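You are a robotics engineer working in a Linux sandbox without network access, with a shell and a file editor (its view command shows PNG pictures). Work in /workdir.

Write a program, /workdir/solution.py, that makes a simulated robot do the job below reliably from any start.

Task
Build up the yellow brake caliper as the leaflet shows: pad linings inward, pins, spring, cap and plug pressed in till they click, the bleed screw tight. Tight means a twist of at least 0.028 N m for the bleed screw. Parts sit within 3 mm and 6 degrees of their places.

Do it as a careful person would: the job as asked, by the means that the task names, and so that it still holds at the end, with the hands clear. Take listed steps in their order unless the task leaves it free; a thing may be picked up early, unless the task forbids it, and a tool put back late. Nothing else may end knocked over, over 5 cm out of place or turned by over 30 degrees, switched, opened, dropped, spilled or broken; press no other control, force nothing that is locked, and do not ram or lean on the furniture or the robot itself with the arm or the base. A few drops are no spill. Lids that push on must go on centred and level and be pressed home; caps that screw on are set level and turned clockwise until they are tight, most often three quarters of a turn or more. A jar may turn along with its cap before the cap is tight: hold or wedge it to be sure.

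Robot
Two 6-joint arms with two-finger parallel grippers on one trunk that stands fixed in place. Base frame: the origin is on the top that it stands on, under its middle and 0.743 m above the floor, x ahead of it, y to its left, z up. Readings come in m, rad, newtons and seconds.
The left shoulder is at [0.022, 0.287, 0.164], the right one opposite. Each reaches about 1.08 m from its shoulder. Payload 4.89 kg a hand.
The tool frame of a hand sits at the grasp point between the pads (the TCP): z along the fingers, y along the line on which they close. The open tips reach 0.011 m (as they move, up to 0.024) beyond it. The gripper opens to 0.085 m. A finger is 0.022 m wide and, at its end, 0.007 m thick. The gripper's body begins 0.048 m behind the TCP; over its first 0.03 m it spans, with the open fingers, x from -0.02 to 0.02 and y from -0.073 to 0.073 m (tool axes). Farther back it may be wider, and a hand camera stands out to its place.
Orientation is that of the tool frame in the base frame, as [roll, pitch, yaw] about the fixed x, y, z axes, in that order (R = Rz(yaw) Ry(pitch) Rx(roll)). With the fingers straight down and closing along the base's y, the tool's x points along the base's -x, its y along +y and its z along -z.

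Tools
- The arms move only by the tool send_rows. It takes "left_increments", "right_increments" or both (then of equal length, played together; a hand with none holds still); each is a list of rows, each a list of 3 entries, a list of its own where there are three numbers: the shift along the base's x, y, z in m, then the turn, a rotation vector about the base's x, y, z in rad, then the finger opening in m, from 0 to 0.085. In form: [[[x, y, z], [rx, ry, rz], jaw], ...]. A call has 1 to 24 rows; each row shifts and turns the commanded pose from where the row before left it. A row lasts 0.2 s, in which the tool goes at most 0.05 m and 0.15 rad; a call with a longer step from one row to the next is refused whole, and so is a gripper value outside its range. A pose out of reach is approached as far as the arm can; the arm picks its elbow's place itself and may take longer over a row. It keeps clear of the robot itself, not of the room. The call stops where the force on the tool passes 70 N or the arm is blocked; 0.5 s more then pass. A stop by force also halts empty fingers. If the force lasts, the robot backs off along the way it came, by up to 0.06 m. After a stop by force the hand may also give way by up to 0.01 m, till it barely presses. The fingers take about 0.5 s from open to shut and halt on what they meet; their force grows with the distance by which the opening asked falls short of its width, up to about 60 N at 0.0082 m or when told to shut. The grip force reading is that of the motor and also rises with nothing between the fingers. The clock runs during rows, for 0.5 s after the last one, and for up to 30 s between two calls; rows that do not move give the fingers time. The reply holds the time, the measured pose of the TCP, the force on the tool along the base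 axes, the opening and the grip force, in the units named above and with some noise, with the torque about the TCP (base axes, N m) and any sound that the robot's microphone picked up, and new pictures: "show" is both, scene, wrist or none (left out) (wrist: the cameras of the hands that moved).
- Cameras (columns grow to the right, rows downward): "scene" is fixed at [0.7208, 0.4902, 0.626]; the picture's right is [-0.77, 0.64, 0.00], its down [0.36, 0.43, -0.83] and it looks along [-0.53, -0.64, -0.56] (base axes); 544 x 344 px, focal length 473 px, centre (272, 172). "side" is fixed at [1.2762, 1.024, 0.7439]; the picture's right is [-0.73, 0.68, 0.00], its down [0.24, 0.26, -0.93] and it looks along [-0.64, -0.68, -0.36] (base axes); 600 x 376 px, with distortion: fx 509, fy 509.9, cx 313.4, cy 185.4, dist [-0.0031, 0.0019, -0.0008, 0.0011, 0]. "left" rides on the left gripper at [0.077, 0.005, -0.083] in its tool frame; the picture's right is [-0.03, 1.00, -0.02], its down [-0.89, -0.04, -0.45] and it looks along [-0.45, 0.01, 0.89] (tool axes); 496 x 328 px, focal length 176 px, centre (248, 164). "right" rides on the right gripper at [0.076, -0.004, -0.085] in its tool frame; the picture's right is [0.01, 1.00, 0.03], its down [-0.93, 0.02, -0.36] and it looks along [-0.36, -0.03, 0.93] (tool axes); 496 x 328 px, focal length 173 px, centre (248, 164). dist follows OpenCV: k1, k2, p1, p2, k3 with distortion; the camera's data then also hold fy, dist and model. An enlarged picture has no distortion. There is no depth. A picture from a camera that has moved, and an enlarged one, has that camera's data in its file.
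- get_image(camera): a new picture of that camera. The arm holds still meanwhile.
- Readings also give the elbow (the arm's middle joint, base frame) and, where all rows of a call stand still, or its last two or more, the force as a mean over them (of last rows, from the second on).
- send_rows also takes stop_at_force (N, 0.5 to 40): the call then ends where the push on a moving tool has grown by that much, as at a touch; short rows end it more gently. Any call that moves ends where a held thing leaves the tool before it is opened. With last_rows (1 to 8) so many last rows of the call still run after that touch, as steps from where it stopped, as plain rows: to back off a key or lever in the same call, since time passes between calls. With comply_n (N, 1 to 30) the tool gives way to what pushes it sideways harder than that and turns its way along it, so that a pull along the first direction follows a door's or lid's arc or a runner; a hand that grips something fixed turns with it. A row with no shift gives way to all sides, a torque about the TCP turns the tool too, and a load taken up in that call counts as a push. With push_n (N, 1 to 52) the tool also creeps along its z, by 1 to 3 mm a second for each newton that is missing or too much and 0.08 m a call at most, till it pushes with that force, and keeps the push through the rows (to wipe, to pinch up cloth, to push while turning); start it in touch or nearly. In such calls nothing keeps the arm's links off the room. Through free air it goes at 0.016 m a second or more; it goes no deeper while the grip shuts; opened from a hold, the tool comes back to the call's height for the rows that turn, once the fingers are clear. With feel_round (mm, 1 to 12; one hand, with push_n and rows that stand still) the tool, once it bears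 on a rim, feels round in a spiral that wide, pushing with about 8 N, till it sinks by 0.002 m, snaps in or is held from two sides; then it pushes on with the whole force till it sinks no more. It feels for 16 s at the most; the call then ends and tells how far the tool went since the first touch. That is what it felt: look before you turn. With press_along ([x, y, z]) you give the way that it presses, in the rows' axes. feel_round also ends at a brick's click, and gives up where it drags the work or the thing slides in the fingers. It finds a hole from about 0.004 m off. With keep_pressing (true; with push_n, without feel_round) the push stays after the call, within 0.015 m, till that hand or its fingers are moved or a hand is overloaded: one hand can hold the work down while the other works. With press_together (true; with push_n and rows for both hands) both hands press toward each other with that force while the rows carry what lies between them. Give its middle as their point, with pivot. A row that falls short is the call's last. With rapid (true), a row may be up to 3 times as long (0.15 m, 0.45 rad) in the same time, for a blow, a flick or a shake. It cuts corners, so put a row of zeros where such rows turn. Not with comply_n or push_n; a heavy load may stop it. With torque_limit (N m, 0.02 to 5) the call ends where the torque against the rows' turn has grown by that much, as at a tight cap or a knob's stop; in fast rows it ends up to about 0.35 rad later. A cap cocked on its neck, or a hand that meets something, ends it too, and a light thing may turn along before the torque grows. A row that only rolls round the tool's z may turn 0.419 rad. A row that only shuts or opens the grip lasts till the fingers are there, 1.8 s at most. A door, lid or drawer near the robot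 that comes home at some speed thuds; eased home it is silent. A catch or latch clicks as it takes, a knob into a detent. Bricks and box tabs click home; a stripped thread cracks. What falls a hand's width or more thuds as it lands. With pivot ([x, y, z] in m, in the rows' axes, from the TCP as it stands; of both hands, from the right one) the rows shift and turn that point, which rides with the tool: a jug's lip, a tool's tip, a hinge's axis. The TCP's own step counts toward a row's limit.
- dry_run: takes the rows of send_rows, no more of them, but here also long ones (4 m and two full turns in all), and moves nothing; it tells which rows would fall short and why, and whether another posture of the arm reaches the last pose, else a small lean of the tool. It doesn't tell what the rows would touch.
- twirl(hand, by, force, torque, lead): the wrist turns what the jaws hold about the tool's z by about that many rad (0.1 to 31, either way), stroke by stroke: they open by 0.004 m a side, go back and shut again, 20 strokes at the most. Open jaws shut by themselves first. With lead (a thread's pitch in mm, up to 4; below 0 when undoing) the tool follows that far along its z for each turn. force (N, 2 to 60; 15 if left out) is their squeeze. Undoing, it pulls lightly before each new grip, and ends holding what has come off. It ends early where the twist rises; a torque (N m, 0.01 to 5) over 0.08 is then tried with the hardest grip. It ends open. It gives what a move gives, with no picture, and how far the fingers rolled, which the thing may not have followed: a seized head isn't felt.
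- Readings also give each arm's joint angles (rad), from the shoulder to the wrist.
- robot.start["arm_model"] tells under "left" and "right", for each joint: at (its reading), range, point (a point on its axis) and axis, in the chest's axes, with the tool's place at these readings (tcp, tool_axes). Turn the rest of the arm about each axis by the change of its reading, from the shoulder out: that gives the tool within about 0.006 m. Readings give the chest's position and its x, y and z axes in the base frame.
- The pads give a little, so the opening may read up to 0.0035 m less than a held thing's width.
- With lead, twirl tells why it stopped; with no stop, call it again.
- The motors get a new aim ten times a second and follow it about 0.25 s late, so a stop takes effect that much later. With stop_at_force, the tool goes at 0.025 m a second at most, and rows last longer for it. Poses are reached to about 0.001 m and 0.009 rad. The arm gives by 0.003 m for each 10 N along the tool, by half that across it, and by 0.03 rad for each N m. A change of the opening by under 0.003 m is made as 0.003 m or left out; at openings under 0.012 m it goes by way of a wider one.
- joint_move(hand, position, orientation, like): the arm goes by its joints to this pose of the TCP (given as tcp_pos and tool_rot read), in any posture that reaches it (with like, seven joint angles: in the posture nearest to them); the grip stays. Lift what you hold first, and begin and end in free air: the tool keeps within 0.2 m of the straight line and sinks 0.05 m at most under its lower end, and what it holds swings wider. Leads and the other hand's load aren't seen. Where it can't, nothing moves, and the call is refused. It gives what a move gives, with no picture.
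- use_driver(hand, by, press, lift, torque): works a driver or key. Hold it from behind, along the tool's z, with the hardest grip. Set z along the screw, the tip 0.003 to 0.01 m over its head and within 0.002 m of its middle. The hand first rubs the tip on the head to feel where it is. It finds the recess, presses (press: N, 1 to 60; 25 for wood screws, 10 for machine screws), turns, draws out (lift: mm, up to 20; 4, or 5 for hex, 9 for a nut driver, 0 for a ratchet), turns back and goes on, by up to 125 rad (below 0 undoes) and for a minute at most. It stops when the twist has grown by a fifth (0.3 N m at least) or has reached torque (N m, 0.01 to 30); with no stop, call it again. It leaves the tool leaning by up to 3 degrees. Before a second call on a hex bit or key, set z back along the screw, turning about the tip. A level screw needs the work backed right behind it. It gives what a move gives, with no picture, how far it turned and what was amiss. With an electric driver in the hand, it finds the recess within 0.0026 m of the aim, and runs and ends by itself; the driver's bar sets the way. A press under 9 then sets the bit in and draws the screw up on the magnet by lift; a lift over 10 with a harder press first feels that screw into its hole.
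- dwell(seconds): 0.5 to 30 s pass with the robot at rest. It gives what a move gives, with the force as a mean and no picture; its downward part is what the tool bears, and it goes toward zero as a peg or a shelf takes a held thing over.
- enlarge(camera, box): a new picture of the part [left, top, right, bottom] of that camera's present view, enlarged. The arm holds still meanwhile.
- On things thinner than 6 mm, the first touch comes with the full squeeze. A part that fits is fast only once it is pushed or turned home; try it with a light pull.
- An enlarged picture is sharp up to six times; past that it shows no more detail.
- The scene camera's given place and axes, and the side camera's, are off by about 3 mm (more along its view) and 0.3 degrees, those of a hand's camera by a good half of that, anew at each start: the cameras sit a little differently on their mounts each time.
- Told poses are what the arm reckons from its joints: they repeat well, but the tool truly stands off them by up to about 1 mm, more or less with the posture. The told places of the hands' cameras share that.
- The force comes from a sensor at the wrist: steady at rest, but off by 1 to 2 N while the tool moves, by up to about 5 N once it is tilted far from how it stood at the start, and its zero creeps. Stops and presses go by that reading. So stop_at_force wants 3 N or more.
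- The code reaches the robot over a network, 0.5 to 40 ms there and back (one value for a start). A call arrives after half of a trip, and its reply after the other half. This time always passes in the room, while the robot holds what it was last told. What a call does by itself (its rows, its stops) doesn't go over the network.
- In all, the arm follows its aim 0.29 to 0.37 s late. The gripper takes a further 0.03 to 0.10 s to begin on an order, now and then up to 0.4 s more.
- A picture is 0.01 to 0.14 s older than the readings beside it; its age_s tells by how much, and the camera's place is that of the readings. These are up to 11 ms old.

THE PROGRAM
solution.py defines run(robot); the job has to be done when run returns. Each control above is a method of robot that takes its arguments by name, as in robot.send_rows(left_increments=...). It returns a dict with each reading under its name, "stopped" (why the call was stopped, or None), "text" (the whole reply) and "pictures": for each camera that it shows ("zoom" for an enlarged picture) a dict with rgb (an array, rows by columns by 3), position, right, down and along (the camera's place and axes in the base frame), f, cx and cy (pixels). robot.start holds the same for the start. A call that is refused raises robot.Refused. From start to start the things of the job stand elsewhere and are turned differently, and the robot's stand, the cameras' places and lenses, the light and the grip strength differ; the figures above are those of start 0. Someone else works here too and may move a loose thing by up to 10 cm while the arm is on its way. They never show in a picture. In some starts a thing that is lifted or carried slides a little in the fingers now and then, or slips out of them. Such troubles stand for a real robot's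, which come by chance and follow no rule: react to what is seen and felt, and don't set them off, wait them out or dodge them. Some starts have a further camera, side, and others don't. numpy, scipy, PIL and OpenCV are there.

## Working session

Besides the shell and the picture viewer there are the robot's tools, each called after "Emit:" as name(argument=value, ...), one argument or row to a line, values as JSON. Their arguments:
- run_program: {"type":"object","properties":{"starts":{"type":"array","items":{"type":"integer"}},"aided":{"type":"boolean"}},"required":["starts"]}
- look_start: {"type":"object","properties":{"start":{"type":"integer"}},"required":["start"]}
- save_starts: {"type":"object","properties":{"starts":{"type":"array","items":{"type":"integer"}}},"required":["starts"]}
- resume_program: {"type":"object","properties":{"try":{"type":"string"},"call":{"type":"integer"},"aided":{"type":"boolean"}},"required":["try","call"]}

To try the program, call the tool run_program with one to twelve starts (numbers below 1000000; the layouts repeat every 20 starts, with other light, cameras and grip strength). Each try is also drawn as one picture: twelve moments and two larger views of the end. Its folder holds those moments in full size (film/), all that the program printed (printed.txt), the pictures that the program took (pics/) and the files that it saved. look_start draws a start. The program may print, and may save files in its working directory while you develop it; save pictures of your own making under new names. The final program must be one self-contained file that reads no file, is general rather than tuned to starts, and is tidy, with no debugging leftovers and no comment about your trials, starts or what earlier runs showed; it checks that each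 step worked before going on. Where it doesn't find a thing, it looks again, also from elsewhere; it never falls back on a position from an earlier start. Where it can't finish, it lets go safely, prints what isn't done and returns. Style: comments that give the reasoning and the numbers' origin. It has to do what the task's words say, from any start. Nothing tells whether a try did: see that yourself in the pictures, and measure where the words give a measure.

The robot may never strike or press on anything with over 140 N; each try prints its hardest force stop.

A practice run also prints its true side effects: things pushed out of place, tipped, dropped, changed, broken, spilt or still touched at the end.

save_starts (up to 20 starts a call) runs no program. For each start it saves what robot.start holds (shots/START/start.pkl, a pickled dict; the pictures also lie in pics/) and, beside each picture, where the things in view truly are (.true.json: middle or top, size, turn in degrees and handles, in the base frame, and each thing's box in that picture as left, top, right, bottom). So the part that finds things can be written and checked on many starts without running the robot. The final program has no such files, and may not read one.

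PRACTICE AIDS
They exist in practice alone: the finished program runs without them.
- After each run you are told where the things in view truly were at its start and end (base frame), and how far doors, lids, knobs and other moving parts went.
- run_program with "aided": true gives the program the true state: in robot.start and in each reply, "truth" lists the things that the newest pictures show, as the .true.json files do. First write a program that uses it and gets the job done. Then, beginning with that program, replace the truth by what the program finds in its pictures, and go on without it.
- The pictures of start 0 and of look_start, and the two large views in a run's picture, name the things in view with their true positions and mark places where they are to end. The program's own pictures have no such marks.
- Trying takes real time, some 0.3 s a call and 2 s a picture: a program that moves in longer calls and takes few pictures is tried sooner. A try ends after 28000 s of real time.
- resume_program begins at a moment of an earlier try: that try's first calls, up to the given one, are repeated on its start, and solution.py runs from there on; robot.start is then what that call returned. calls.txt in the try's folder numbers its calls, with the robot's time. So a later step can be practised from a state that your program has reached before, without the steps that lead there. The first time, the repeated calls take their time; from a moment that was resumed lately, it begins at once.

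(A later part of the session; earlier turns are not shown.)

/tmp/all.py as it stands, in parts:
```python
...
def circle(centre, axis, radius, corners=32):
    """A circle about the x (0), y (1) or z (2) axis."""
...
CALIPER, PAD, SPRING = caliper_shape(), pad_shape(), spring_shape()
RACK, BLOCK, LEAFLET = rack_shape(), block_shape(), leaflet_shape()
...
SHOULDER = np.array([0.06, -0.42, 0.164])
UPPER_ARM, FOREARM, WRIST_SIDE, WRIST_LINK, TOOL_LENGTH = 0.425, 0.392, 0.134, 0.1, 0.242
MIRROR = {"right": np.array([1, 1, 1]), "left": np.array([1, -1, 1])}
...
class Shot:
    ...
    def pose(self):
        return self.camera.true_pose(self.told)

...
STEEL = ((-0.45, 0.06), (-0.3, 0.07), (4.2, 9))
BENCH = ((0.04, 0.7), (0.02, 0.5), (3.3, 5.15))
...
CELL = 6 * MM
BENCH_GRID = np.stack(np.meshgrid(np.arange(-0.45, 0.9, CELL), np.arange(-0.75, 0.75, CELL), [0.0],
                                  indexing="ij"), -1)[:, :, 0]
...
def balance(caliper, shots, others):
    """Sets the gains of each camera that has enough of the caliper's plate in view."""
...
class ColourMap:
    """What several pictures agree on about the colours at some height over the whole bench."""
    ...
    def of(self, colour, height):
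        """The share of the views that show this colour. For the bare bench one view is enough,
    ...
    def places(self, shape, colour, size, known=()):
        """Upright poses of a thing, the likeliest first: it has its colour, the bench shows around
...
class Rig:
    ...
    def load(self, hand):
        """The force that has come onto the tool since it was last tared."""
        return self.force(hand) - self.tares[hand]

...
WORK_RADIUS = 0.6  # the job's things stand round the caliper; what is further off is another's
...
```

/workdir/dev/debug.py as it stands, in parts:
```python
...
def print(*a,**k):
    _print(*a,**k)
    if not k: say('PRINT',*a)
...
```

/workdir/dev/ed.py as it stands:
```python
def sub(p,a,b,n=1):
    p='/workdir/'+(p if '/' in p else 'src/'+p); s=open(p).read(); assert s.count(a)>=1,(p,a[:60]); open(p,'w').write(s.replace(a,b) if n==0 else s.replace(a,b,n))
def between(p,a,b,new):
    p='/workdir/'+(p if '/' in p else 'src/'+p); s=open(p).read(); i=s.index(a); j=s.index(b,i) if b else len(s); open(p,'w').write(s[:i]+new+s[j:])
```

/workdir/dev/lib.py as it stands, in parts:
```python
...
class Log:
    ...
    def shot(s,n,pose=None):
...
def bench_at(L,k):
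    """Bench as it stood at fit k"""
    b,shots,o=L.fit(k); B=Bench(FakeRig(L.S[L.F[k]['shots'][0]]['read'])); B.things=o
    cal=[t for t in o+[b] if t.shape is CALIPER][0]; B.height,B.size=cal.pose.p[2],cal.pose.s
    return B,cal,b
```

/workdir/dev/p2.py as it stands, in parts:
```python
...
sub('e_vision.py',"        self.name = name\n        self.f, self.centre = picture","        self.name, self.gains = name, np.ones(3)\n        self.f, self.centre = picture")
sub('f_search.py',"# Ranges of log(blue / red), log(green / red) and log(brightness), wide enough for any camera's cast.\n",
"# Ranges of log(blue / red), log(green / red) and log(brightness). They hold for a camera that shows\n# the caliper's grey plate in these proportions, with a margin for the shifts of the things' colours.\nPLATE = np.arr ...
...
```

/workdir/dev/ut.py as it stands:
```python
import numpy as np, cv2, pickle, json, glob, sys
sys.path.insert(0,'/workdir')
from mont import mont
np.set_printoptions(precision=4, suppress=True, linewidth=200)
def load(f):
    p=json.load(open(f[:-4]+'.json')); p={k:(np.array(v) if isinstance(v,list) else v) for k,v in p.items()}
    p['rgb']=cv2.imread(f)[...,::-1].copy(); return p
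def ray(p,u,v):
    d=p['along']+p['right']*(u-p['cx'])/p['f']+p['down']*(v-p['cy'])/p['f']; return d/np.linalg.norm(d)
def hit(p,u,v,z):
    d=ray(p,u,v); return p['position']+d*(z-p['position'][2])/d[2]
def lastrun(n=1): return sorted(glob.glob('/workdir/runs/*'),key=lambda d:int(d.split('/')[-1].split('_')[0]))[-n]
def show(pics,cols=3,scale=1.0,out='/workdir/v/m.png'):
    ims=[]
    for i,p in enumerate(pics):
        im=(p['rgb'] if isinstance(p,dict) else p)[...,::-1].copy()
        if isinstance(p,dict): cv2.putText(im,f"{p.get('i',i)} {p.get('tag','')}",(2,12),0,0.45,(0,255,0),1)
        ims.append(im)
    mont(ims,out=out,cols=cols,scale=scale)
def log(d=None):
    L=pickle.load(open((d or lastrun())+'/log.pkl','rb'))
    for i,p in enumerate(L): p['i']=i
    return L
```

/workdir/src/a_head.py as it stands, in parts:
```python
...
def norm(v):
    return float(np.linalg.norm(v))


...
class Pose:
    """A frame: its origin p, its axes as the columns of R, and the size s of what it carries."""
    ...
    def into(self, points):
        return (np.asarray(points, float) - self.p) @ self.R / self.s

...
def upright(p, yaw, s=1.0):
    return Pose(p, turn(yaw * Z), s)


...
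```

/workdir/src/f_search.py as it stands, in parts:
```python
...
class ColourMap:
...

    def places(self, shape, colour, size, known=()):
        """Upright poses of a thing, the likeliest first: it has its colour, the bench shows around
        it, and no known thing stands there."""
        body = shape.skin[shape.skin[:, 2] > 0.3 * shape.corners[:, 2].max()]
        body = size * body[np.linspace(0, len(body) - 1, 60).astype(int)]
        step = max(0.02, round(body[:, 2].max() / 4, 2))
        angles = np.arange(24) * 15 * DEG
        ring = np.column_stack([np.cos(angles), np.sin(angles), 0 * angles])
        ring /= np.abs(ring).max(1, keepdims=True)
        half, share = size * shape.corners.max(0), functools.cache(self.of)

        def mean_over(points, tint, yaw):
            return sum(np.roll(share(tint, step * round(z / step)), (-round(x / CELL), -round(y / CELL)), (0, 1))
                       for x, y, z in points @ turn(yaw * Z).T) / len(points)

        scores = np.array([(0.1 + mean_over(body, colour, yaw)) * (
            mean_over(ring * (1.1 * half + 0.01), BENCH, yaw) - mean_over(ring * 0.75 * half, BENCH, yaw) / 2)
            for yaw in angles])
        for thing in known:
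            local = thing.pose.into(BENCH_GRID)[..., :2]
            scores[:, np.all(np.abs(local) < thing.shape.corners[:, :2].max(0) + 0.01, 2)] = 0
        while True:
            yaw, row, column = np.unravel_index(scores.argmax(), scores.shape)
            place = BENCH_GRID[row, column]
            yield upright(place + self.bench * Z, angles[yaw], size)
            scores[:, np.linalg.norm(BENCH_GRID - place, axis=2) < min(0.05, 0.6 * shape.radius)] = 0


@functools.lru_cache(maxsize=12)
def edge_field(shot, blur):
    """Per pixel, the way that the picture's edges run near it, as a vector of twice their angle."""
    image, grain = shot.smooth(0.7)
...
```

View /workdir/runs/036_start93/film.png

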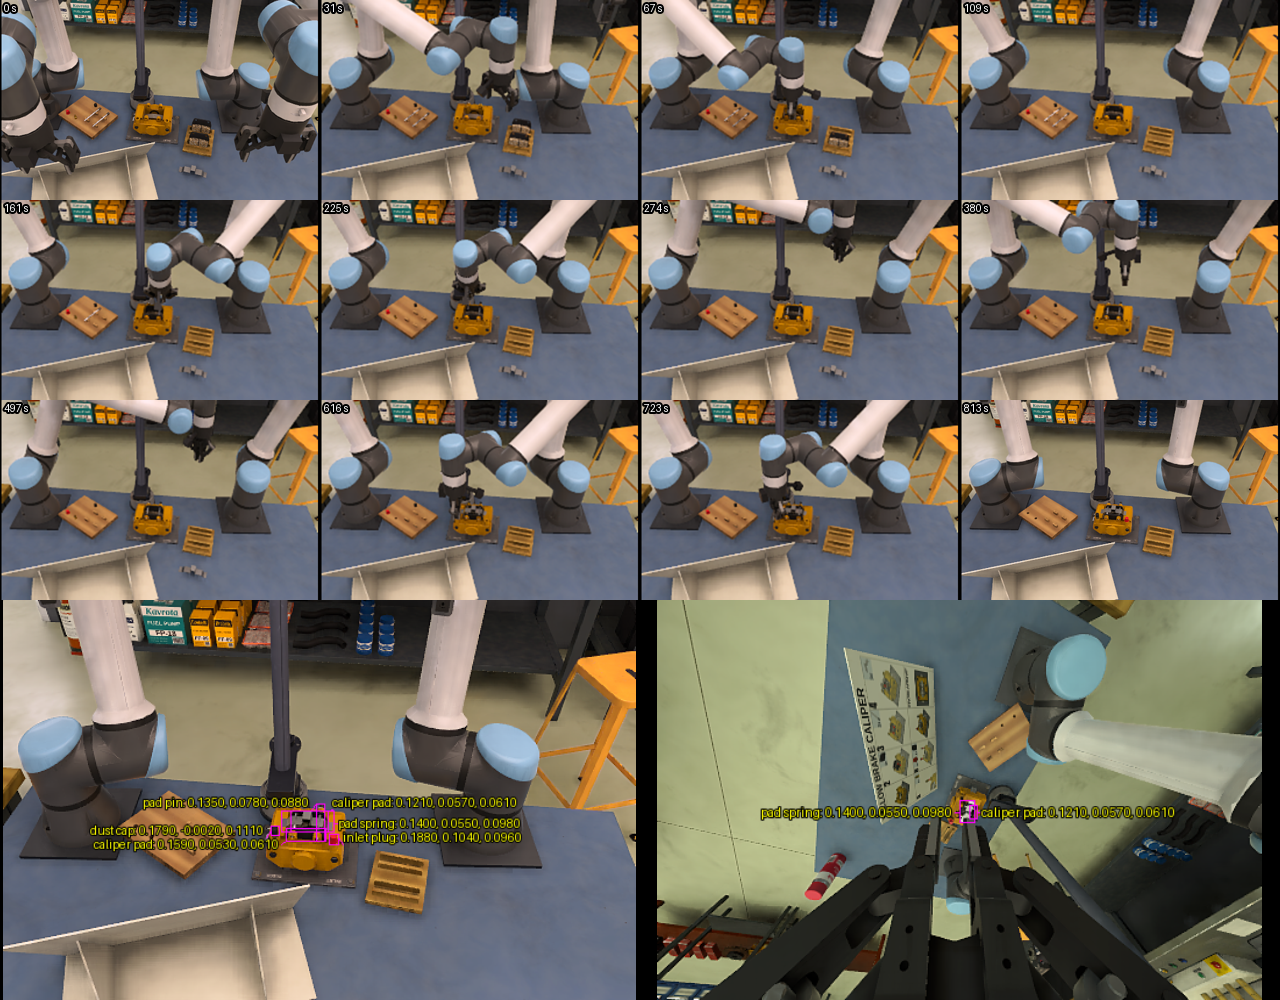

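```bash
cd /workdir/dev; cat ../src/d_arm.py | sed -n 1,95p; cat > t19.py <<'E'
from lib import *
for d in sorted(glob.glob('/workdir/runs/03[46]_start*')):
    L=Log(d)
    ks=[k for k,f in enumerate(L.F) if f['shape']=='SPRING' and f['match']>0.7 and not f['hand']]
    if not ks: continue
    k0=[k for k,f in enumerate(L.F) if f['shape']=='SPRING'][0]
    true=L.F[ks[0]]['pose'][0]
    B,cal,b=bench_at(L,k0); n0=L.F[k0]['shots'][0]
    f0={}
    for p in L.S: f0.setdefault(p['cam'],p['f'])
    cams={}; W=[]
    for n,p in enumerate(L.S[:n0]):
        if p['cam']!='side' and abs(p['f']-f0[p['cam']])<1e-6:
            s=L.shot(n); s.camera=cams.setdefault(p['cam'],s.camera); W.append(s)
    balance(cal,W,[])
    large=[t for t in B.things if t.shape in (CALIPER,LEAFLET,BLOCK,RACK)]
    P=[p for p in itertools.islice(ColourMap(W,B.height).places(SPRING,STEEL,B.size,large),40) if norm(p.p-cal.pose.p)<WORK_RADIUS][:8]
    print(d[-11:],len(W),true[:2].round(2),[('HIT' if norm(p.p-true)<0.05 else p.p[:2].round(2).tolist()) for p in P[:5]])
E
python t19.py
```

```text
# ---------------------------------------------------------------------------------------------
# The arms as strings of balls. Lengths are from the robot's arm model, girths from pictures with
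# some 15 mm added; the left arm is the mirror image of the right one.
# ---------------------------------------------------------------------------------------------

SHOULDER = np.array([0.06, -0.42, 0.164])
UPPER_ARM, FOREARM, WRIST_SIDE, WRIST_LINK, TOOL_LENGTH = 0.425, 0.392, 0.134, 0.1, 0.242
MIRROR = {"right": np.array([1, 1, 1]), "left": np.array([1, -1, 1])}
# Swing, lift, elbow and roll, each a little short of its stop.
LOWEST, HIGHEST = np.array([-2.9, -1.6, 0.15, -2.98]), np.array([2.9, 1.9, 2.77, 2.98])


def string(start, end, radius):
    """Balls (x, y, z, radius) that overlap along a line."""
    count = 2 + int(norm(np.subtract(end, start)) / (0.6 * radius))
    return np.column_stack([np.linspace(start, end, count), np.full(count, radius)])


# The mast between the arms, as the robot's own guard has it: foot, leaning pole and head.
MAST = np.vstack([string(0.02 * Z, 0.04 * Z, 0.05), string(0.08 * Z, (-0.17, 0, 0.8), 0.039),
                  [(-0.12, 0, 0.85, 0.11)]])


@functools.lru_cache(maxsize=None)
def hand_balls(gap):
    """In the tool frame: the camera with its bracket and the gripper's body, then the fingers."""
    half, tip = gap / MM / 2, finger_reach(gap) / MM
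    body = [(85, 0, -97, 28), (55, 0, -120, 20), (-20, 0, -115, 20), (0, 0, -100, 38)]
    finger = [(0, 30, -75, 28), (0, 46 + half / 5, -55, 20), (0, half + 22, tip - 60, 18),
              (0, half + 12, tip - 40, 14), (0, half + 7, tip - 25, 10)]
    finger += [(x * side, half + y, tip - z, radius) for side in (-1, 1)
               for x, y, z, radius in ((4, 7, 12, 7), (6, 3.3, 4, 3.5))]
    return MM * np.array(body + finger + [(x, -y, z, radius) for x, y, z, radius in finger])


class Posture:
    """How an arm stands, elbow up, with its tool at a pose. reached is False where it cannot."""

    def __init__(self, hand, tool):
        self.hand, self.tool = hand, tool
        mirror = MIRROR[hand]
        across, along = tool.R[:, 0] * mirror, tool.R[:, 2] * mirror
        wrist = tool.p * mirror - TOOL_LENGTH * along - SHOULDER
        spread = math.hypot(wrist[0], wrist[1])
        self.swing = math.atan2(wrist[1], wrist[0]) - math.asin(min(1, WRIST_SIDE / (spread + 1e-9)))
        ahead = np.array([math.cos(self.swing), math.sin(self.swing), 0])
        aside = np.array([-ahead[1], ahead[0], 0])
        link = unit(np.cross(along, aside))
        self.roll = math.atan2(np.cross(across, link) @ along, -link @ across)
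        far = wrist - WRIST_LINK * link - WRIST_SIDE * aside
        bend = (far @ far - UPPER_ARM ** 2 - FOREARM ** 2) / (2 * UPPER_ARM * FOREARM)
        self.bend = bend = math.acos(min(1, max(-1, bend)))
        lift = math.atan2(far @ ahead, far[2]) - math.atan2(
            FOREARM * math.sin(bend), UPPER_ARM + FOREARM * math.cos(bend))
        angles = np.array([self.swing, lift, bend, self.roll])
        self.reached = (spread > WRIST_SIDE + 0.02 and abs(along @ aside) < 0.95
                        and bool(np.all((angles > LOWEST) & (angles < HIGHEST))))
        up = math.sin(lift) * ahead + math.cos(lift) * Z
        self.limbs = [[(-0.13 * Z, ZERO, 0.07), (-0.124 * Z, -0.124 * Z, 0.097)],
                      [(0.138 * aside - 0.017 * up, 0.138 * aside + 0.43 * up, 0.075)],
                      [(UPPER_ARM * up + 0.02 * aside, far, 0.056), (far, far + WRIST_SIDE * aside, 0.05)],
                      [(wrist - 0.115 * link, wrist, 0.05), (wrist - 0.015 * along, wrist + 0.11 * along, 0.045)]]

    def arm(self):
        """Four groups of balls: foot and shoulder, upper arm, forearm, wrist."""
        return [(np.vstack([string(*limb) for limb in group]) + (*SHOULDER, 0)) * (*MIRROR[self.hand], 1)
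                for group in self.limbs]

    def carried(self, balls):
        """Balls given in the tool frame, in the base frame."""
        return np.column_stack([self.tool.out(balls[:, :3]), balls[:, 3]])


def held_out(hand, swing, reach, height, roll):
    """The pose of a tool that points down, from its arm's swing and roll and its reach and height."""
    p = SHOULDER * (1, 1, 0) + turn(swing * Z) @ (reach, WRIST_SIDE, height)
    return Pose(p * MIRROR[hand], pointing_down((swing + math.pi - roll) * MIRROR[hand][1]))


def bearings(hand, tool):
    """The inverse of held_out; a tool that leans is taken as if it were set upright."""
    x, y, _ = tool.p * MIRROR[hand] - SHOULDER
    reach = math.sqrt(max(x * x + y * y - WRIST_SIDE ** 2, 1e-4))
    swing = math.atan2(y, x) - math.atan2(WRIST_SIDE, reach)
    yaw = math.atan2(tool.R[1, 0] + tool.R[0, 1], tool.R[0, 0] - tool.R[1, 1])
    roll = Posture(hand, tool).roll
    return np.array([swing, reach, tool.p[2], roll + wrap(swing + math.pi - yaw * MIRROR[hand][1] - roll)])


def gaps_between(balls, others):
    """For each ball, the free distance to the nearest of the others."""
    return (cdist(balls[:, :3], others[:, :3]) - others[:, 3]).min(1) - balls[:, 3]


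034_start59 11 [0.26 0.11] [[-0.09, 0.15], 'HIT', [-0.09, -0.16], [-0.1, -0.28], [-0.09, 0.1]]
034_start60 11 [ 0.11 -0.21] ['HIT', [-0.14, -0.28], [-0.31, 0.26], [-0.18, -0.32], [-0.21, -0.35]]
034_start67 11 [ 0.31 -0.21] ['HIT', [-0.04, -0.05], 'HIT', [-0.13, -0.38], [0.14, -0.56]]
034_start68 11 [ 0.3  -0.37] ['HIT', 'HIT', [0.0, -0.34], [-0.07, -0.13], [0.01, -0.5]]
034_start69 11 [ 0.27 -0.35] ['HIT', [0.06, 0.16], [0.11, -0.49], [-0.05, 0.05], [0.65, -0.33]]
034_start70 11 [ 0.01 -0.29] ['HIT', [0.0, -0.5], [-0.32, 0.29], [-0.34, 0.32], [-0.02, -0.48]]
034_start71 11 [ 0.24 -0.34] ['HIT', [0.14, -0.47], [-0.08, -0.17], [-0.11, -0.13], 'HIT']
034_start72 11 [ 0.33 -0.32] ['HIT', [-0.12, -0.11], [-0.01, 0.1], [0.11, -0.49], [-0.1, -0.18]]
034_start74 11 [ 0.38 -0.22] [[-0.1, 0.12], [-0.12, -0.12], [-0.1, -0.02], [-0.09, 0.08], [-0.04, 0.23]]
036_start70 11 [ 0.   -0.29] ['HIT', [-0.16, -0.15], [-0.28, -0.14], [0.0, -0.5], [-0.34, 0.32]]
036_start73 11 [0.34 0.2 ] [[-0.05, 0.26], [-0.13, -0.38], [-0.1, 0.1], [-0.13, -0.29], [-0.11, -0.2]]
036_start75 11 [ 0.23 -0.28] ['HIT', [0.04, -0.25], [0.02, -0.21], [0.62, 0.2], 'HIT']
036_start76 11 [ 0.29 -0.36] ['HIT', [0.1, 0.22], [0.14, -0.47], [0.07, 0.21], 'HIT']
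036_start77 11 [ 0.27 -0.29] ['HIT', [0.0, 0.25], [-0.12, -0.12], [-0.1, -0.04], [0.02, 0.28]]
036_start78 11 [ 0.33 -0.36] ['HIT', [-0.09, -0.1], [-0.1, -0.14], [-0.08, -0.28], [-0.07, -0.19]]
036_start79 11 [0.26 0.11] [[-0.12, -0.29], [-0.13, -0.34], [-0.09, -0.16], [-0.14, -0.42], [-0.16, -0.47]]
036_start80 16 [ 0.11 -0.21] [[-0.32, 0.11], [0.14, -0.47], [-0.28, 0.13], [-0.13, -0.27], [0.38, 0.22]]
036_start90 11 [ 0.01 -0.29] [[0.0, -0.49], [-0.02, -0.47], [-0.01, -0.34], [-0.2, -0.17], [-0.3, 0.22]]
036_start93 11 [ 0.01 -0.02] [[-0.1, 0.1], [0.34, 0.2], [-0.09, -0.15], [-0.1, -0.27], [-0.13, -0.26]]
```

```bash
cd /workdir/dev; cat > t19.py <<'E'
from lib import *
TRUE={}
def scene(d):
    L=Log(d)
    ks=[k for k,f in enumerate(L.F) if f['shape']=='SPRING' and f['match']>0.8 and f['caller']=='match_among' and not f['hand'] and norm(f['pose'][0][:2])>0.08]
    if not ks: return None
    k0=[k for k,f in enumerate(L.F) if f['shape']=='SPRING'][0]
    true=L.F[ks[0]]['pose'][0]
    B,cal,b=bench_at(L,k0); n0=L.F[k0]['shots'][0]
    f0={}
    for p in L.S: f0.setdefault(p['cam'],p['f'])
    cams={}; W=[]
    for n,p in enumerate(L.S[:n0]):
        if p['cam']!='side' and abs(p['f']-f0[p['cam']])<1e-6:
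            s=L.shot(n); s.camera=cams.setdefault(p['cam'],s.camera); W.append(s)
    balance(cal,W,[])
    large=[t for t in B.things if t.shape in (CALIPER,LEAFLET,BLOCK,RACK)]
    return W,B,cal,large,true
if __name__=='__main__':
    ims=[]
    for d in ('036_start93','034_start74','036_start80'):
        W,B,cal,large,true=scene(d); M=ColourMap(W,B.height)
        a,b=M.of(STEEL,0.02),M.of(BENCH,0)
        im=(np.dstack([a,a*0,b])*255).astype(np.uint8)
        r,c=int((true[0]+.45)/CELL),int((true[1]+.75)/CELL)
        im=cv2.resize(im,None,fx=2,fy=2,interpolation=0); cv2.circle(im,(2*c,2*r),20,(0,255,0)); ims.append(im)
    show(ims,3)
E
python t19.py
```

```text
(no output)
```

View /workdir/v/m.png

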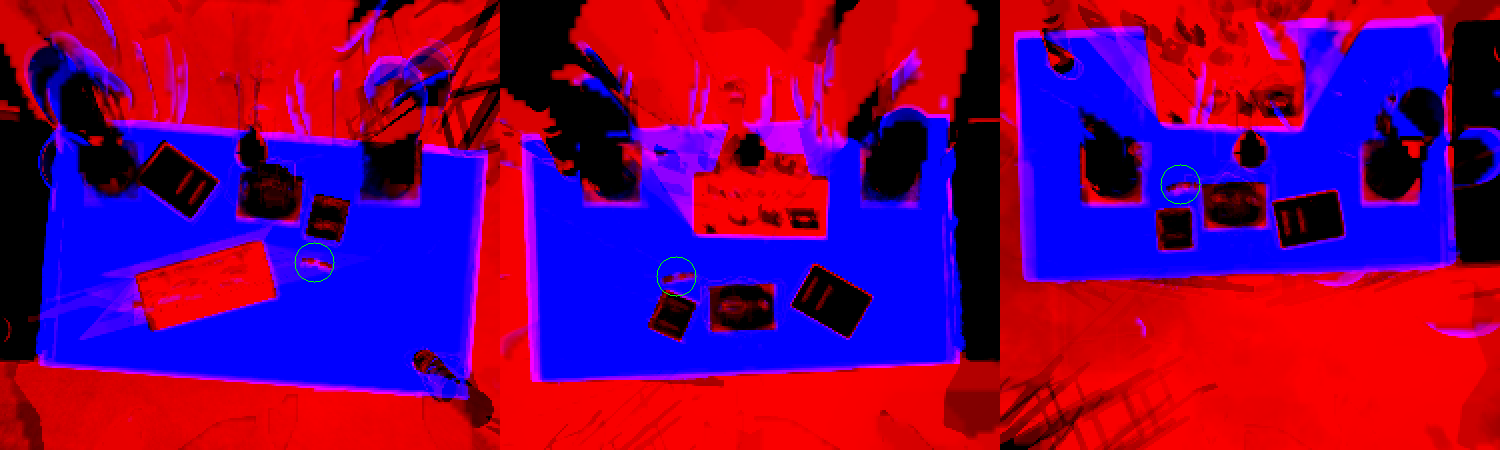

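```bash
cd /workdir/dev; cat > t20.py <<'E'
from t19 import *
import os
C=[]
for d in sorted(glob.glob('/workdir/runs/0[23]*_start*')):
    if not os.path.exists(d+'/log.pkl') or d.split('/')[-1]<'024': continue
    try: r=scene(d)
    except Exception as e: print(d,e); continue
    if not r: continue
    W,B,cal,large,true=r; M=ColourMap(W,B.height)
    C.append((d[-11:],M.of(STEEL,0.01).astype(np.float32),M.of(BENCH,0).astype(np.float32),[(t.pose.p,t.pose.R,t.pose.s,t.shape.corners[:,:2].max(0)) for t in large],cal.pose.p,true))
pickle.dump(C,open('/tmp/maps.pkl','wb')); print(len(C))
E
python t20.py; cat > t21.py <<'E'
from lib import *
C=pickle.load(open('/tmp/maps.pkl','rb'))
for d,share,bench,large,cp,true in C:
    sc=(cv2.GaussianBlur(share*(1-bench/2),(0,0),1.5)-cv2.blur(share,(17,17)))*cv2.blur(bench,(17,17))
    for p,R,s,h in large:
        sc[np.all(np.abs(Pose(p,R,s).into(BENCH_GRID)[...,:2])<h+0.005,2)]=0
    sc[np.linalg.norm(BENCH_GRID-cp,axis=2)>0.6]=0
    out=[]
    for i in range(3):
        r,c=np.unravel_index(sc.argmax(),sc.shape); p=BENCH_GRID[r,c]
        out.append(('HIT' if norm((p-true)[:2])<0.04 else str(p[:2].round(2)))+' %.2f'%sc[r,c]); sc[np.linalg.norm(BENCH_GRID-p,axis=2)<0.06]=0
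    print(d,out)
E
python t21.py
```

```text
37
024_start42 ['[ 0.14 -0.49] 0.32', 'HIT 0.24', '[ 0.15 -0.43] 0.17']
024_start45 ['HIT 0.28', '[-0.01 -0.35] 0.25', '[ 0.12 -0.49] 0.24']
027_start52 ['HIT 0.29', '[ 0.14 -0.49] 0.27', 'HIT 0.25']
027_start54 ['HIT 0.34', '[ 0.14 -0.49] 0.30', '[0.14 0.47] 0.24']
028_start51 ['HIT 0.24', '[-0.01 -0.5 ] 0.23', '[ 0.14 -0.49] 0.23']
028_start52 ['HIT 0.30', '[ 0.14 -0.49] 0.26', 'HIT 0.24']
028_start54 ['HIT 0.33', '[ 0.14 -0.49] 0.30', '[0.14 0.47] 0.24']
029_start55 ['HIT 0.35', '[ 0.14 -0.48] 0.29', '[ 0.01 -0.5 ] 0.23']
029_start56 ['HIT 0.45', 'HIT 0.39', '[ 0.14 -0.49] 0.30']
029_start57 ['HIT 0.34', '[ 0.14 -0.48] 0.28', '[ 0.01 -0.34] 0.18']
029_start61 ['HIT 0.44', 'HIT 0.36', '[ 0.14 -0.49] 0.28']
029_start62 ['HIT 0.36', '[ 0.14 -0.5 ] 0.33', '[0.26 0.13] 0.29']
029_start65 ['HIT 0.44', 'HIT 0.30', '[ 0.13 -0.49] 0.17']
033_start53 ['HIT 0.39', 'HIT 0.24', '[0.14 0.5 ] 0.24']
033_start60 ['HIT 0.38', '[-0.01 -0.35] 0.29', '[-0.09  0.14] 0.28']
033_start63 ['HIT 0.48', '[0.14 0.49] 0.31', '[0.26 0.2 ] 0.26']
033_start64 ['[ 0.14 -0.49] 0.30', 'HIT 0.29', 'HIT 0.26']
033_start66 ['[0.13 0.5 ] 0.31', 'HIT 0.25', 'HIT 0.19']
034_start59 ['HIT 0.37', 'HIT 0.29', '[-0.01 -0.04] 0.19']
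034_start60 ['HIT 0.44', '[-0.29  0.26] 0.30', '[-0.01  0.34] 0.26']
034_start67 ['HIT 0.38', 'HIT 0.20', '[-0.03 -0.34] 0.18']
034_start68 ['HIT 0.37', 'HIT 0.33', '[ 0.14 -0.49] 0.25']
034_start69 ['HIT 0.34', '[ 0.14 -0.49] 0.27', 'HIT 0.26']
034_start70 ['HIT 0.35', '[-0.02 -0.5 ] 0.28', '[-0.02  0.34] 0.27']
034_start71 ['[ 0.14 -0.49] 0.28', 'HIT 0.26', '[ 0.14 -0.35] 0.17']
034_start72 ['HIT 0.41', 'HIT 0.34', '[ 0.14 -0.48] 0.28']
034_start74 ['HIT 0.22', '[ 0.14 -0.47] 0.21', '[0.01 0.34] 0.15']
036_start70 ['HIT 0.33', '[-0.02 -0.5 ] 0.28', '[-0.13 -0.15] 0.27']
036_start73 ['HIT 0.26', '[-0.02 -0.26] 0.18', '[0.14 0.49] 0.15']
036_start75 ['HIT 0.39', '[ 0.14 -0.49] 0.29', 'HIT 0.23']
036_start76 ['HIT 0.47', 'HIT 0.39', '[ 0.14 -0.49] 0.31']
036_start77 ['HIT 0.38', '[ 0.14 -0.48] 0.28', '[ 0.25 -0.26] 0.25']
036_start78 ['HIT 0.45', 'HIT 0.30', '[ 0.14 -0.49] 0.22']
036_start79 ['HIT 0.29', '[ 0.31 -0.55] 0.23', '[-0.11 -0.35] 0.19']
036_start80 ['[ 0.14 -0.49] 0.29', 'HIT 0.28', '[-0.01 -0.35] 0.26']
036_start90 ['[-0.02 -0.49] 0.31', '[-0.01  0.34] 0.26', 'HIT 0.26']
036_start93 ['HIT 0.29', '[0.13 0.49] 0.19', 'HIT 0.14']
```

```bash
cd /workdir; grep -l "left the tool\|slipped out" runs/*/printed.txt runs/*/trace.txt 2>/dev/null; grep -h -B1 "left the tool" runs/*/trace.txt | grep -v PRINT | cut -c1-200 | head -30; cat src/b_shape.py src/c_models.py
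```

```text
runs/029_start55/printed.txt
runs/033_start60/printed.txt
runs/036_start78/printed.txt
runs/029_start55/trace.txt
runs/033_start53/trace.txt
runs/033_start59/trace.txt
runs/033_start60/trace.txt
runs/036_start78/trace.txt
  76.1 take grip l 1  [322.1, -289.9, 94.3] F [0.3, -0.0, 0.0] gap 5.0 69.6 
  77.7 attempt carry_in l 5  [321.6, -289.7, 129.3] F [0.1, 0.7, -0.4] gap 0.0 57.9 {'stopped': 'stopped in row 5 (left hand): the held thing left the tool; the commanded pose is now the measured one'
--
  80.1 put_away let_go l 4  [321.6, -289.7, 179.4] F [0.8, 0.2, -0.7] gap 14.9 0.0 
--
 131.5 take grip l 1  [109.8, -142.4, 49.2] F [-0.5, -0.0, 0.8] gap 20.8 21.0 
 132.6 attempt take l 2  [122.3, -150.9, 87.9] F [0.4, 0.0, -0.4] gap 19.2 0.1 {'stopped': 'stopped in row 2 (left hand): the held thing left the tool; the commanded pose is now the measured one'}
--
 149.1 take grip l 1  [97.4, -133.6, 53.3] F [-0.9, -0.1, 0.4] gap 20.8 16.6 
 150.1 attempt take l 2  [108.7, -142.7, 90.9] F [-1.2, -0.8, -0.2] gap 18.9 0.0 {'stopped': 'stopped in row 2 (left hand): the held thing left the tool; the commanded pose is now the measured one'}
--
 158.4 take grip l 1  [98.4, -136.3, 53.5] F [-0.7, -0.8, -0.2] gap 20.8 17.6 
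 159.4 attempt take l 2  [111.0, -145.8, 91.9] F [-1.4, -0.6, -0.1] gap 19.5 0.1 {'stopped': 'stopped in row 2 (left hand): the held thing left the tool; the commanded pose is now the measured one'}
--
 358.1  way left [1.61 0.32 0.27 0.72] [1.6  0.32 0.19 0.81] room [0.88 1.  ] top 0.24 n 4
 359.3 look_at travel l 4  [-89.3, 102.3, 263.2] F [-4.4, -1.6, 0.4] gap 20.8 9.8 {'stopped': 'stopped in row 2 (left hand): the held thing left the tool; the commanded pose is now the measured one'}
--
  45.6 take grip r 1  [465.2, -384.6, 85.0] F [0.0, 0.1, 0.2] gap 4.8 34.1 
  47.0 attempt carry_in r 5  [464.7, -384.2, 116.4] F [0.3, 0.1, -0.3] gap 0.0 29.3 {'stopped': 'stopped in row 5 (right hand): the held thing left the tool; the commanded pose is now the measured one
--
  49.5 put_away let_go r 4  [464.6, -384.1, 166.1] F [0.4, -0.1, -0.3] gap 14.9 0.1 
--
 129.9 take grip r 1  [589.2, 92.0, 40.4] F [0.2, 0.5, 0.1] gap 9.2 35.8 
 131.6 attempt carry_in r 5  [589.2, 91.8, 75.2] F [0.5, -0.2, -0.4] gap 0.0 28.7 {'stopped': 'stopped in row 5 (right hand): the held thing left the tool; the commanded pose is now the measured one'}
--
 134.1 put_away let_go r 4  [589.1, 91.9, 125.5] F [0.6, 0.2, -0.5] gap 18.7 0.1 
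# ---------------------------------------------------------------------------------------------
# Shapes: things as sets of convex solids, from which their visible edges follow
# ---------------------------------------------------------------------------------------------

def box(xs, ys, zs):
    return np.array(list(itertools.product(xs, ys, zs)), float)


def prism(outline, ys):
    """An outline in the x-z plane, drawn out along y."""
    return np.array([(x, y, z) for x, z in outline for y in ys], float)


def circle(centre, axis, radius, corners=32):
    """A circle about the x (0), y (1) or z (2) axis."""
    angles = np.arange(corners) * 2 * math.pi / corners
    points = np.tile(np.array(centre, float), (corners, 1))
    points[:, (axis + 1) % 3] += radius * np.cos(angles)
    points[:, (axis + 2) % 3] += radius * np.sin(angles)
    return points


def turned(centre, axis, profile, corners=32):
    """A convex turned part; profile lists (place along the axis, radius)."""
    return np.vstack([circle(np.array(centre, float) + at * np.eye(3)[axis], axis, radius, corners)
                      for at, radius in profile])


def mirrored(outline):
    return list(outline) + [(-x, z) for x, z in outline]


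class Shape:
    """solids: corner lists in mm. loops: (closed line, the way it faces), such as a hole's rim.
    blinds: solids that hide what is behind them but whose own edges are too soft to measure.
    patch: the shape of that piece whose colour tells the thing, where it is not all of one colour."""

    def __init__(self, solids, loops=(), blinds=(), patch=None):
        edges, self.hulls, self.triangles, self.patch = [], [], [], patch or self
        for number, corners in enumerate(list(solids) + list(blinds)):
            hull = ConvexHull(corners * MM)
            middle = hull.points.mean(0)
            reach = np.linalg.norm(hull.points - middle, axis=1).max()
            self.hulls.append((np.unique(hull.equations.round(7), axis=0), middle, reach))
            self.triangles += list(hull.points[hull.simplices])
            if number >= len(solids):
                continue
            normals = hull.equations[:, :3]
            for i, triangle in enumerate(hull.simplices):
                for k, j in enumerate(hull.neighbors[i]):
                    if j > i and normals[i] @ normals[j] < 0.99999:
                        edges.append((*hull.points[np.delete(triangle, k)], normals[i], normals[j]))
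        self.corners = np.vstack(list(solids) + list(blinds)) * MM
        self.middle = (self.corners.min(0) + self.corners.max(0)) / 2
        self.radius = np.linalg.norm(self.corners - self.middle, axis=1).max()
        # Faces that meet at under 25 degrees belong to a round surface: only its outline shows.
        sharp = [first @ second < math.cos(25 * DEG) for _, _, first, second in edges]
        for line, facing in loops:
            edges += [(a, b, facing, facing) for a, b in zip(line * MM, np.roll(line * MM, 1, 0))]
            sharp += [True] * len(line)
        self.start, self.end, self.face_a, self.face_b = (np.array(v) for v in zip(*edges))
        self.sharp = np.array(sharp)

    def skin(self):
        """Points all over the surface, about 4 mm apart: what the arms have to keep clear of."""
        points = []
        for a, b, c in self.triangles:
            u, v = (np.linspace(0, 1, 2 + int(norm(side) / (3 * MM))) for side in (b - a, c - a))
            u, v = (w.reshape(-1, 1) for w in np.meshgrid(u, v))
            points.append((a + u * (b - a) + v * (c - a))[(u + v)[:, 0] <= 1.001])
        points = np.vstack(points)
        return points[np.unique((points / (4 * MM)).round(), axis=0, return_index=True)[1]]

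    def clearance(self, points):
        """How far the points stay outside this shape, at the least."""
        return min((points @ planes[:, :3].T + planes[:, 3]).max(1).min() for planes, _, _ in self.hulls)

    def hides(self, eye, points, grown=-0.05 * MM):
        """Which points are hidden from the eye by this shape, grown by so much all round."""
        hidden = np.zeros(len(points), bool)
        rays = eye - points
        ways = unit(rays)
        if not np.any(np.linalg.norm(np.cross(self.middle - points, ways), axis=1) < self.radius):
            return hidden
        for planes, middle, reach in self.hulls:
            passing = np.linalg.norm(np.cross(middle - points, ways), axis=1)
            near = np.flatnonzero(~hidden & (passing < reach + 2 * max(grown, 0)))
            if not len(near):
                continue
            height = points[near] @ planes[:, :3].T + planes[:, 3] - grown
            climb = rays[near] @ planes[:, :3].T + 1e-12
            crossing = -height / climb
            enters = np.where(climb < 0, crossing, 0).max(1).clip(0)
            leaves = np.where(climb > 0, crossing, 1).min(1).clip(None, 1)
            hidden[near] = enters < leaves
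        return hidden

    def edges(self, eye, spacing):
        """Points along the edges that show from the eye, and the edges' directions there."""
        front_a = np.sum((eye - self.start) * self.face_a, 1) > 0
        front_b = np.sum((eye - self.start) * self.face_b, 1) > 0
        shown = (front_a != front_b) | (self.sharp & front_a)
        start, run = self.start[shown], (self.end - self.start)[shown]
        lengths = np.linalg.norm(run, axis=1)
        ends = np.cumsum(lengths)
        marks = np.arange(spacing / 2, ends[-1], spacing)
        edge = np.searchsorted(ends, marks)
        points = start[edge] + run[edge] * (1 - (ends[edge] - marks) / lengths[edge])[:, None]
        seen = ~self.hides(eye, points)
        return points[seen], unit(run[edge][seen])


# All measures below are in mm at size 1 and were taken from calibrated close-up pictures. The
# caliper, its parts and their holders share one size factor, which is measured at run time.

# Caliper: origin on the bench under its middle, x along the disc, y the way that the pins go in.
BOSS_X, BOSS_Y, BOSS_TOP = 53.45, 43.95, 100.8
PIN_X, PIN_Z, WASHER_Y = 22.95, 95.15, -40.05
WALL_Y, DISC_Y, BRIDGE_TOP = 26.5, 10.7, 91.5


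def caliper_shape():
    def wall(inset, top):
        return mirrored([(66.7 - inset / 2, top), (69.7 - inset, top - 3 + inset / 2),
                         (69.7 - inset, 45.4), (46.9 - inset / 2, 23.4 + inset)])

    arc = [(130 * math.sin(a), 130 * math.cos(a) - 57.55) for a in np.linspace(-0.32, 0.32, 13)]
    solids = [prism(arc + mirrored([(40, 24)]), (-DISC_Y, DISC_Y)),
              box((-100.25, 100.25), (-71.7, 71.7), (0, 6))]
    blinds = [box((-45, 45), (-30, 30), (23, 32)), box((-88, 88), (-11, 11), (6, 45))]
    loops = []
    for side in (-1, 1):
        boss, washer = (side * BOSS_X, BOSS_Y, 0), (side * PIN_X, 0, PIN_Z)
        bridge = [(39.5, BRIDGE_TOP), (63, BRIDGE_TOP), (68.7, 85.8), (68.7, 76), (37, 76), (37, 86)]
        solids += [
            turned(boss, 2, [(70, 9.3), (BOSS_TOP, 9.3)]),
            turned(washer, 1, [(-38.4, 6.8), (WASHER_Y, 6.8)]),
            prism([(side * x, z) for x, z in bridge], (-32.5, 32.5)),
            np.vstack([prism(wall(0, 78.8), [side * 26.6]), prism(wall(2, 79.15), [side * 53.45]),
                       prism(wall(0, 81.15), [side * 29.5, side * 51.45])]),
            turned((0, 0, 53.5), 1, [(side * 45, 24.8), (side * 58.2, 24.8), (side * 62.1, 21)])]
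        blinds.append(box((side * 36.9, side * 69), (-30, 30), (29, 77)))
        loops += [(circle((side * BOSS_X, BOSS_Y, BOSS_TOP), 2, 4.9), Z),
                  (circle((side * PIN_X, WASHER_Y, PIN_Z), 1, 4.25), -Y)]
        loops += [(circle((0, side * WALL_Y, 53.5), 1, r), -side * Y) for r in (20.4, 12.75)]
        for end in (-1, 1):
            lug_ys = (end * WALL_Y, end * 38.3)
            solids += [
                np.vstack([turned(washer, 1, [(y, 7) for y in lug_ys]),
                           box((side * PIN_X - 7, side * PIN_X + 7), lug_ys, [77])]),
                turned((side * 57.4, 0, 62.45), 1, [(end * 53, 7.15), (end * 56.7, 7.15)], 12)[1::2]]
            loops.append((circle((side * 90.2, end * 61.1, 7), 2, 7.8), Z))
    return Shape(solids, loops, blinds)


# Pad: origin at the top of the back plate, in the middle; the lining faces -y.
PAD_HEIGHT, PLATE_HALF, LINING_Y = 71.6, 2.36, -11.9


def pad_shape():
    plate = mirrored([(32.3, -PAD_HEIGHT), (35.85, -68), (35.85, -24.2), (31.55, -5.2), (26.85, 0)])
    lining = [(0.9, -71), (29.7, -71), (31.8, -69), (31.8, -32.8), (22.3, -29.5), (0.9, -27.1)]
    return Shape([prism(plate, (-PLATE_HALF, PLATE_HALF))] +
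                 [prism([(side * x, z) for x, z in lining], (LINING_Y, -PLATE_HALF))
                  for side in (-1, 1)])


# Rack and block: origin on the bench under the middle. The places on them are those of the parts'
# own origins.
RACK_SLOT_Y, RACK_FLOOR = 33.4, 12.3
BLOCK_TOP, CRADLE_XS, CRADLE_Y, CRADLE_Z = 18.5, (-71.25, -23.35), -40.55, 31.35


def rack_shape():
    rails = [box((-42.8, 42.8), (slot * RACK_SLOT_Y + side * 8.7, slot * RACK_SLOT_Y + side * 15.7),
                 (11, 27.6)) for slot in (-1, 1) for side in (-1, 1)]
    return Shape([box((-52.55, 52.55), (-62.15, 62.15), (0, RACK_FLOOR))] + rails)


def block_shape():
    posts = [box((x + side * 3.4, x + side * 10.1), (end * 20.3, end * 27.4), (17, 31.95))
             for x in CRADLE_XS for side in (-1, 1) for end in (-1, 1)]
    return Shape([box((-100.2, 100.2), (-71.25, 71.25), (0, BLOCK_TOP))] + posts)


# Spring: origin under its middle, level with its feet; x along it. Only the upper face shines,
# so the sheet is drawn thinner than it is.
SPRING_HEIGHT = 26.2


def spring_shape():
    half = [(7.35, SPRING_HEIGHT), (9.15, 9.9), (30.9, 9.9), (38.4, 1.3), (48.1, 1.3)]
    line = np.array([(-x, z) for x, z in half[::-1]] + half)
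    strips = [(a, b, unit(b - a)[::-1] * (0.2, -0.2)) for a, b in zip(line, line[1:])]
    return Shape([prism([a, b, b + under, a + under], (-10.55, 10.55)) for a, b, under in strips])


def leaflet_shape():
    """Origin under the middle; the printed board leans back by 30 degrees, towards +y."""
    board = prism([(-95, 0), (-92, 0), (58, 261.5), (56, 262.5)], (-207, 207))
    ribs = [prism([(-90, 2), (79, 2), (8, 174)], (x - 1, x + 1)) for x in (-124, 124)]
    base = box((-92, 95), (-207, 207), (0, 2))
    return Shape([solid[:, [1, 0, 2]] for solid in (board, base)],
                 blinds=[rib[:, [1, 0, 2]] for rib in ribs])


# Pin: origin where the shank leaves the head, x towards the point.
PIN_LENGTH, HEAD_LENGTH = 80.0, 11.0
PIN_HEAD = turned(ZERO, 0, [(-HEAD_LENGTH, 4.55), (0, 4.55)])
PIN = Shape([turned(ZERO, 0, [(0, 2.5), (75, 2.5), (PIN_LENGTH, 1)]), PIN_HEAD], patch=Shape([PIN_HEAD]))

# Screw, plug and cap: origin in the middle of the top, z up.
SCREW_LENGTH, PLUG_LENGTH, CAP_LENGTH = 30.5, 22.7, 14.0
SCREW = Shape([turned(ZERO, 2, [(0, 2.35), (-4.1, 3.45), (-7, 3.45)]),
               turned(ZERO, 2, [(-11, 6.1), (-20.2, 6.1)], 6),
               turned(ZERO, 2, [(-20, 4.1), (-28, 4.1), (-SCREW_LENGTH, 2.5)])],
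              blinds=[turned(ZERO, 2, [(-7, 2.6), (-11, 2.6)], 12)])
PLUG = Shape([turned(ZERO, 2, [(0, 6.2), (-11.5, 6.2)]),
              turned(ZERO, 2, [(-11.5, 8.6), (-13.3, 8.6)]),
              turned(ZERO, 2, [(-13, 4.4), (-PLUG_LENGTH, 4.0)])])
# The cap is dead black, so its top is drawn rounded: then only its outline counts.
CAP = Shape([turned(ZERO, 2, [(1.8 * math.cos(a) - 1.8, 4.6 + 1.8 * math.sin(a))
                              for a in np.linspace(0, math.pi / 2, 5)] + [(-CAP_LENGTH, 6.4)])])
CALIPER, PAD, SPRING = caliper_shape(), pad_shape(), spring_shape()
RACK, BLOCK, LEAFLET = rack_shape(), block_shape(), leaflet_shape()

# The robot's mast, in the base frame: its leaning pole, its neck, and the bracket that juts from it.
MAST_POLE = np.vstack([circle((0, 0, 80), 2, 20.5), circle((-170, 0, 800), 2, 20.5)])
MAST_STEM = Shape([MAST_POLE, turned(ZERO, 2, [(0, 30), (90, 30)])])
MAST_VIEW = Shape([MAST_POLE, turned(ZERO, 2, [(0, 50), (45, 50)]), box((-100, 73), (-26, 26), (86, 106))])

CORNER_X, CORNER_RADIUS = 6.05, 4.95  # the fingertips' rounded corners


def finger_reach(gap):
    """How far the fingertips stand beyond the TCP: the linkage swings them out as they shut."""
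    return MM * np.interp(gap / MM, [0, 10, 20, 30, 40, 50, 60, 70, 85.3],
                          [24.2, 24.33, 24.0, 23.4, 22.3, 20.8, 18.8, 16.2, 10.96])


def finger_outline(gap):
    tip = finger_reach(gap) / MM
    return mirrored([(11, tip - 37.5)] + [
        (CORNER_X + CORNER_RADIUS * math.cos(a), tip - CORNER_RADIUS * (1 - math.sin(a)))
        for a in np.linspace(0, math.pi / 2, 6)])


def jaws_sweep(wide, shut):
    """The space in the tool frame that the two pads pass through as they shut."""
    return Shape([prism(finger_outline(shut), (side * shut / MM / 2, side * (wide / MM / 2 + 6.62)))
                  for side in (-1, 1)])


def gripper_shape(gap):
    """The gripper in the tool frame. Only the two pads are measured; the linkage just hides."""
    half, tip, outline = gap / MM / 2 * 1.004, finger_reach(gap) / MM, finger_outline(gap)
    solids, blinds = [], [box((-32, 32), (-40, 40), (-130, -66))]
    for side in (-1, 1):
        solids += [prism(outline, (side * (half + a), side * (half + b)))
                   for a, b in ((0, 1.56), (1.56, 6.62))]
        knuckle = box((-15, 15), (side * (half + 1), side * (half + 22)), (tip - 60, tip - 39))
        blinds += [box((-8.5, 8.5), (side * (half + 6.8), side * (half + 16)), (tip - 40, tip - 5)),
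                   np.vstack([knuckle, box((-21, 21), (side * 5, side * 72), (-90, -62))])]
    return Shape(solids, blinds=blinds, patch=Shape(solids))
```

```bash
cp -r /workdir/src /tmp/src_ctx7_start; cd /workdir/dev; cat ed.py; cat > p4.py <<'E'
from ed import *
# --- loose parts as islands in the bench's colour
sub('f_search','''    def places(self, shape, colour, size, known=()):''','''    def specks(self, colour, known):
        """Places where a little of this colour has the bare bench around it, the likeliest first."""
        share, bench, around = self.of(colour, 0.01), self.of(BENCH, 0), (round(0.1 / CELL),) * 2
        scores = cv2.GaussianBlur(share * (1 - bench / 2), (0, 0), 1.5) - cv2.blur(share, around)
        scores *= cv2.blur(bench, around)
        for side in MIRROR.values():
            scores[np.abs(BENCH_GRID - SHOULDER * side)[..., :2].max(2) < FOOT_HALF] = 0
        return (place for place, _ in self.peaks(scores[None], known, 0.06))

    def peaks(self, scores, known, apart):
        """The places and layers of a stack of maps that score best where no known thing stands."""
        for thing in known:
            local = thing.pose.into(BENCH_GRID)[..., :2]
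            scores[:, np.all(np.abs(local) < thing.shape.corners[:, :2].max(0) + 0.01, 2)] = 0
        while True:
            layer, row, column = np.unravel_index(scores.argmax(), scores.shape)
            yield BENCH_GRID[row, column] + self.bench * Z, layer
            scores[:, np.linalg.norm(BENCH_GRID - BENCH_GRID[row, column], axis=2) < apart] = 0

    def places(self, shape, colour, size, known):''')
between('f_search','''        for thing in known:
            local = thing.pose.into(BENCH_GRID)[..., :2]
            scores[:, np.all(np.abs(local) < thing.shape.corners[:, :2].max(0) + 0.01, 2)] = 0
        while True:
            yaw,''','''

@functools.lru_cache(maxsize=12)''','''        return (upright(place, angles[layer], size)
                for place, layer in self.peaks(scores, known, min(0.05, 0.6 * shape.radius)))
''')
sub('d_arm','''UPPER_ARM, FOREARM,''','''FOOT_HALF = 0.1  # of the square plate under it
UPPER_ARM, FOREARM,''')
E
python p4.py; sed -n 62,112p ../src/f_search.py
```

```text
def sub(p,a,b,n=1):
    p='/workdir/'+(p if '/' in p else 'src/'+p); s=open(p).read(); assert s.count(a)>=1,(p,a[:60]); open(p,'w').write(s.replace(a,b) if n==0 else s.replace(a,b,n))
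def between(p,a,b,new):
    p='/workdir/'+(p if '/' in p else 'src/'+p); s=open(p).read(); i=s.index(a); j=s.index(b,i) if b else len(s); open(p,'w').write(s[:i]+new+s[j:])
        return views

    def of(self, colour, height):
        """The share of the views that show this colour. For the bare bench one view is enough,
        since a thing beside it may stand in the way of the others."""
        views = self.level(height)
        if colour == BENCH:
            return np.max([likeness(rgb, colour) * (2 * weight).clip(0, 1) for rgb, weight in views], 0)
        return sum(likeness(rgb, colour) * weight for rgb, weight in views) / (
            0.1 + sum(weight for _, weight in views))

    def places(self, shape, colour, size, known=()):
        """Upright poses of a thing, the likeliest first: it has its colour, the bench shows around
        it, and no known thing stands there."""
        body = shape.skin[shape.skin[:, 2] > 0.3 * shape.corners[:, 2].max()]
        body = size * body[np.linspace(0, len(body) - 1, 60).astype(int)]
        step = max(0.02, round(body[:, 2].max() / 4, 2))
        angles = np.arange(24) * 15 * DEG
        ring = np.column_stack([np.cos(angles), np.sin(angles), 0 * angles])
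        ring /= np.abs(ring).max(1, keepdims=True)
        half, share = size * shape.corners.max(0), functools.cache(self.of)

        def mean_over(points, tint, yaw):
            return sum(np.roll(share(tint, step * round(z / step)), (-round(x / CELL), -round(y / CELL)), (0, 1))
                       for x, y, z in points @ turn(yaw * Z).T) / len(points)

        scores = np.array([(0.1 + mean_over(body, colour, yaw)) * (
            mean_over(ring * (1.1 * half + 0.01), BENCH, yaw) - mean_over(ring * 0.75 * half, BENCH, yaw) / 2)
            for yaw in angles])
        for thing in known:
            local = thing.pose.into(BENCH_GRID)[..., :2]
            scores[:, np.all(np.abs(local) < thing.shape.corners[:, :2].max(0) + 0.01, 2)] = 0
        while True:
            yaw, row, column = np.unravel_index(scores.argmax(), scores.shape)
            place = BENCH_GRID[row, column]
            yield upright(place + self.bench * Z, angles[yaw], size)
            scores[:, np.linalg.norm(BENCH_GRID - place, axis=2) < min(0.05, 0.6 * shape.radius)] = 0


def edge_field(shot, blur):
    """Per pixel, the way that the picture's edges run near it, as a vector of twice their angle."""
    image, grain = shot.smooth(0.7)
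    down, right = np.gradient(image, axis=(0, 1))
    xx, yy, xy = (np.sum(a * b, 2) for a, b in ((right, right), (down, down), (right, down)))
    field = np.dstack([xx - yy, 2 * xy]) / (xx + yy + (2 * grain + 2) ** 2)[..., None]
    field = cv2.GaussianBlur(field, (0, 0), blur) * math.sqrt(1 + blur ** 2 / 2)
    field[[0, -1]] = field[:, [0, -1]] = 0
    return field

Traceback (most recent call last):
  File "/workdir/dev/p4.py", line 3, in <module>
    sub('f_search','''    def places(self, shape, colour, size, known=()):''','''    def specks(self, colour, known):
    ~~~^^^^^^^^^^^^^^^^^^^^^^^^^^^^^^^^^^^^^^^^^^^^^^^^^^^^^^^^^^^^^^^^^^^^^^^^^^^^^^^^^^^^^^^^^^^^^^^^^^^^^^^^^^^^^^
  File "/workdir/dev/ed.py", line 2, in sub
    p='/workdir/'+(p if '/' in p else 'src/'+p); s=open(p).read(); assert s.count(a)>=1,(p,a[:60]); open(p,'w').write(s.replace(a,b) if n==0 else s.replace(a,b,n))
                                                   ~~~~^^^
FileNotFoundError: [Errno 2] No such file or directory: '/workdir/src/f_search'
```

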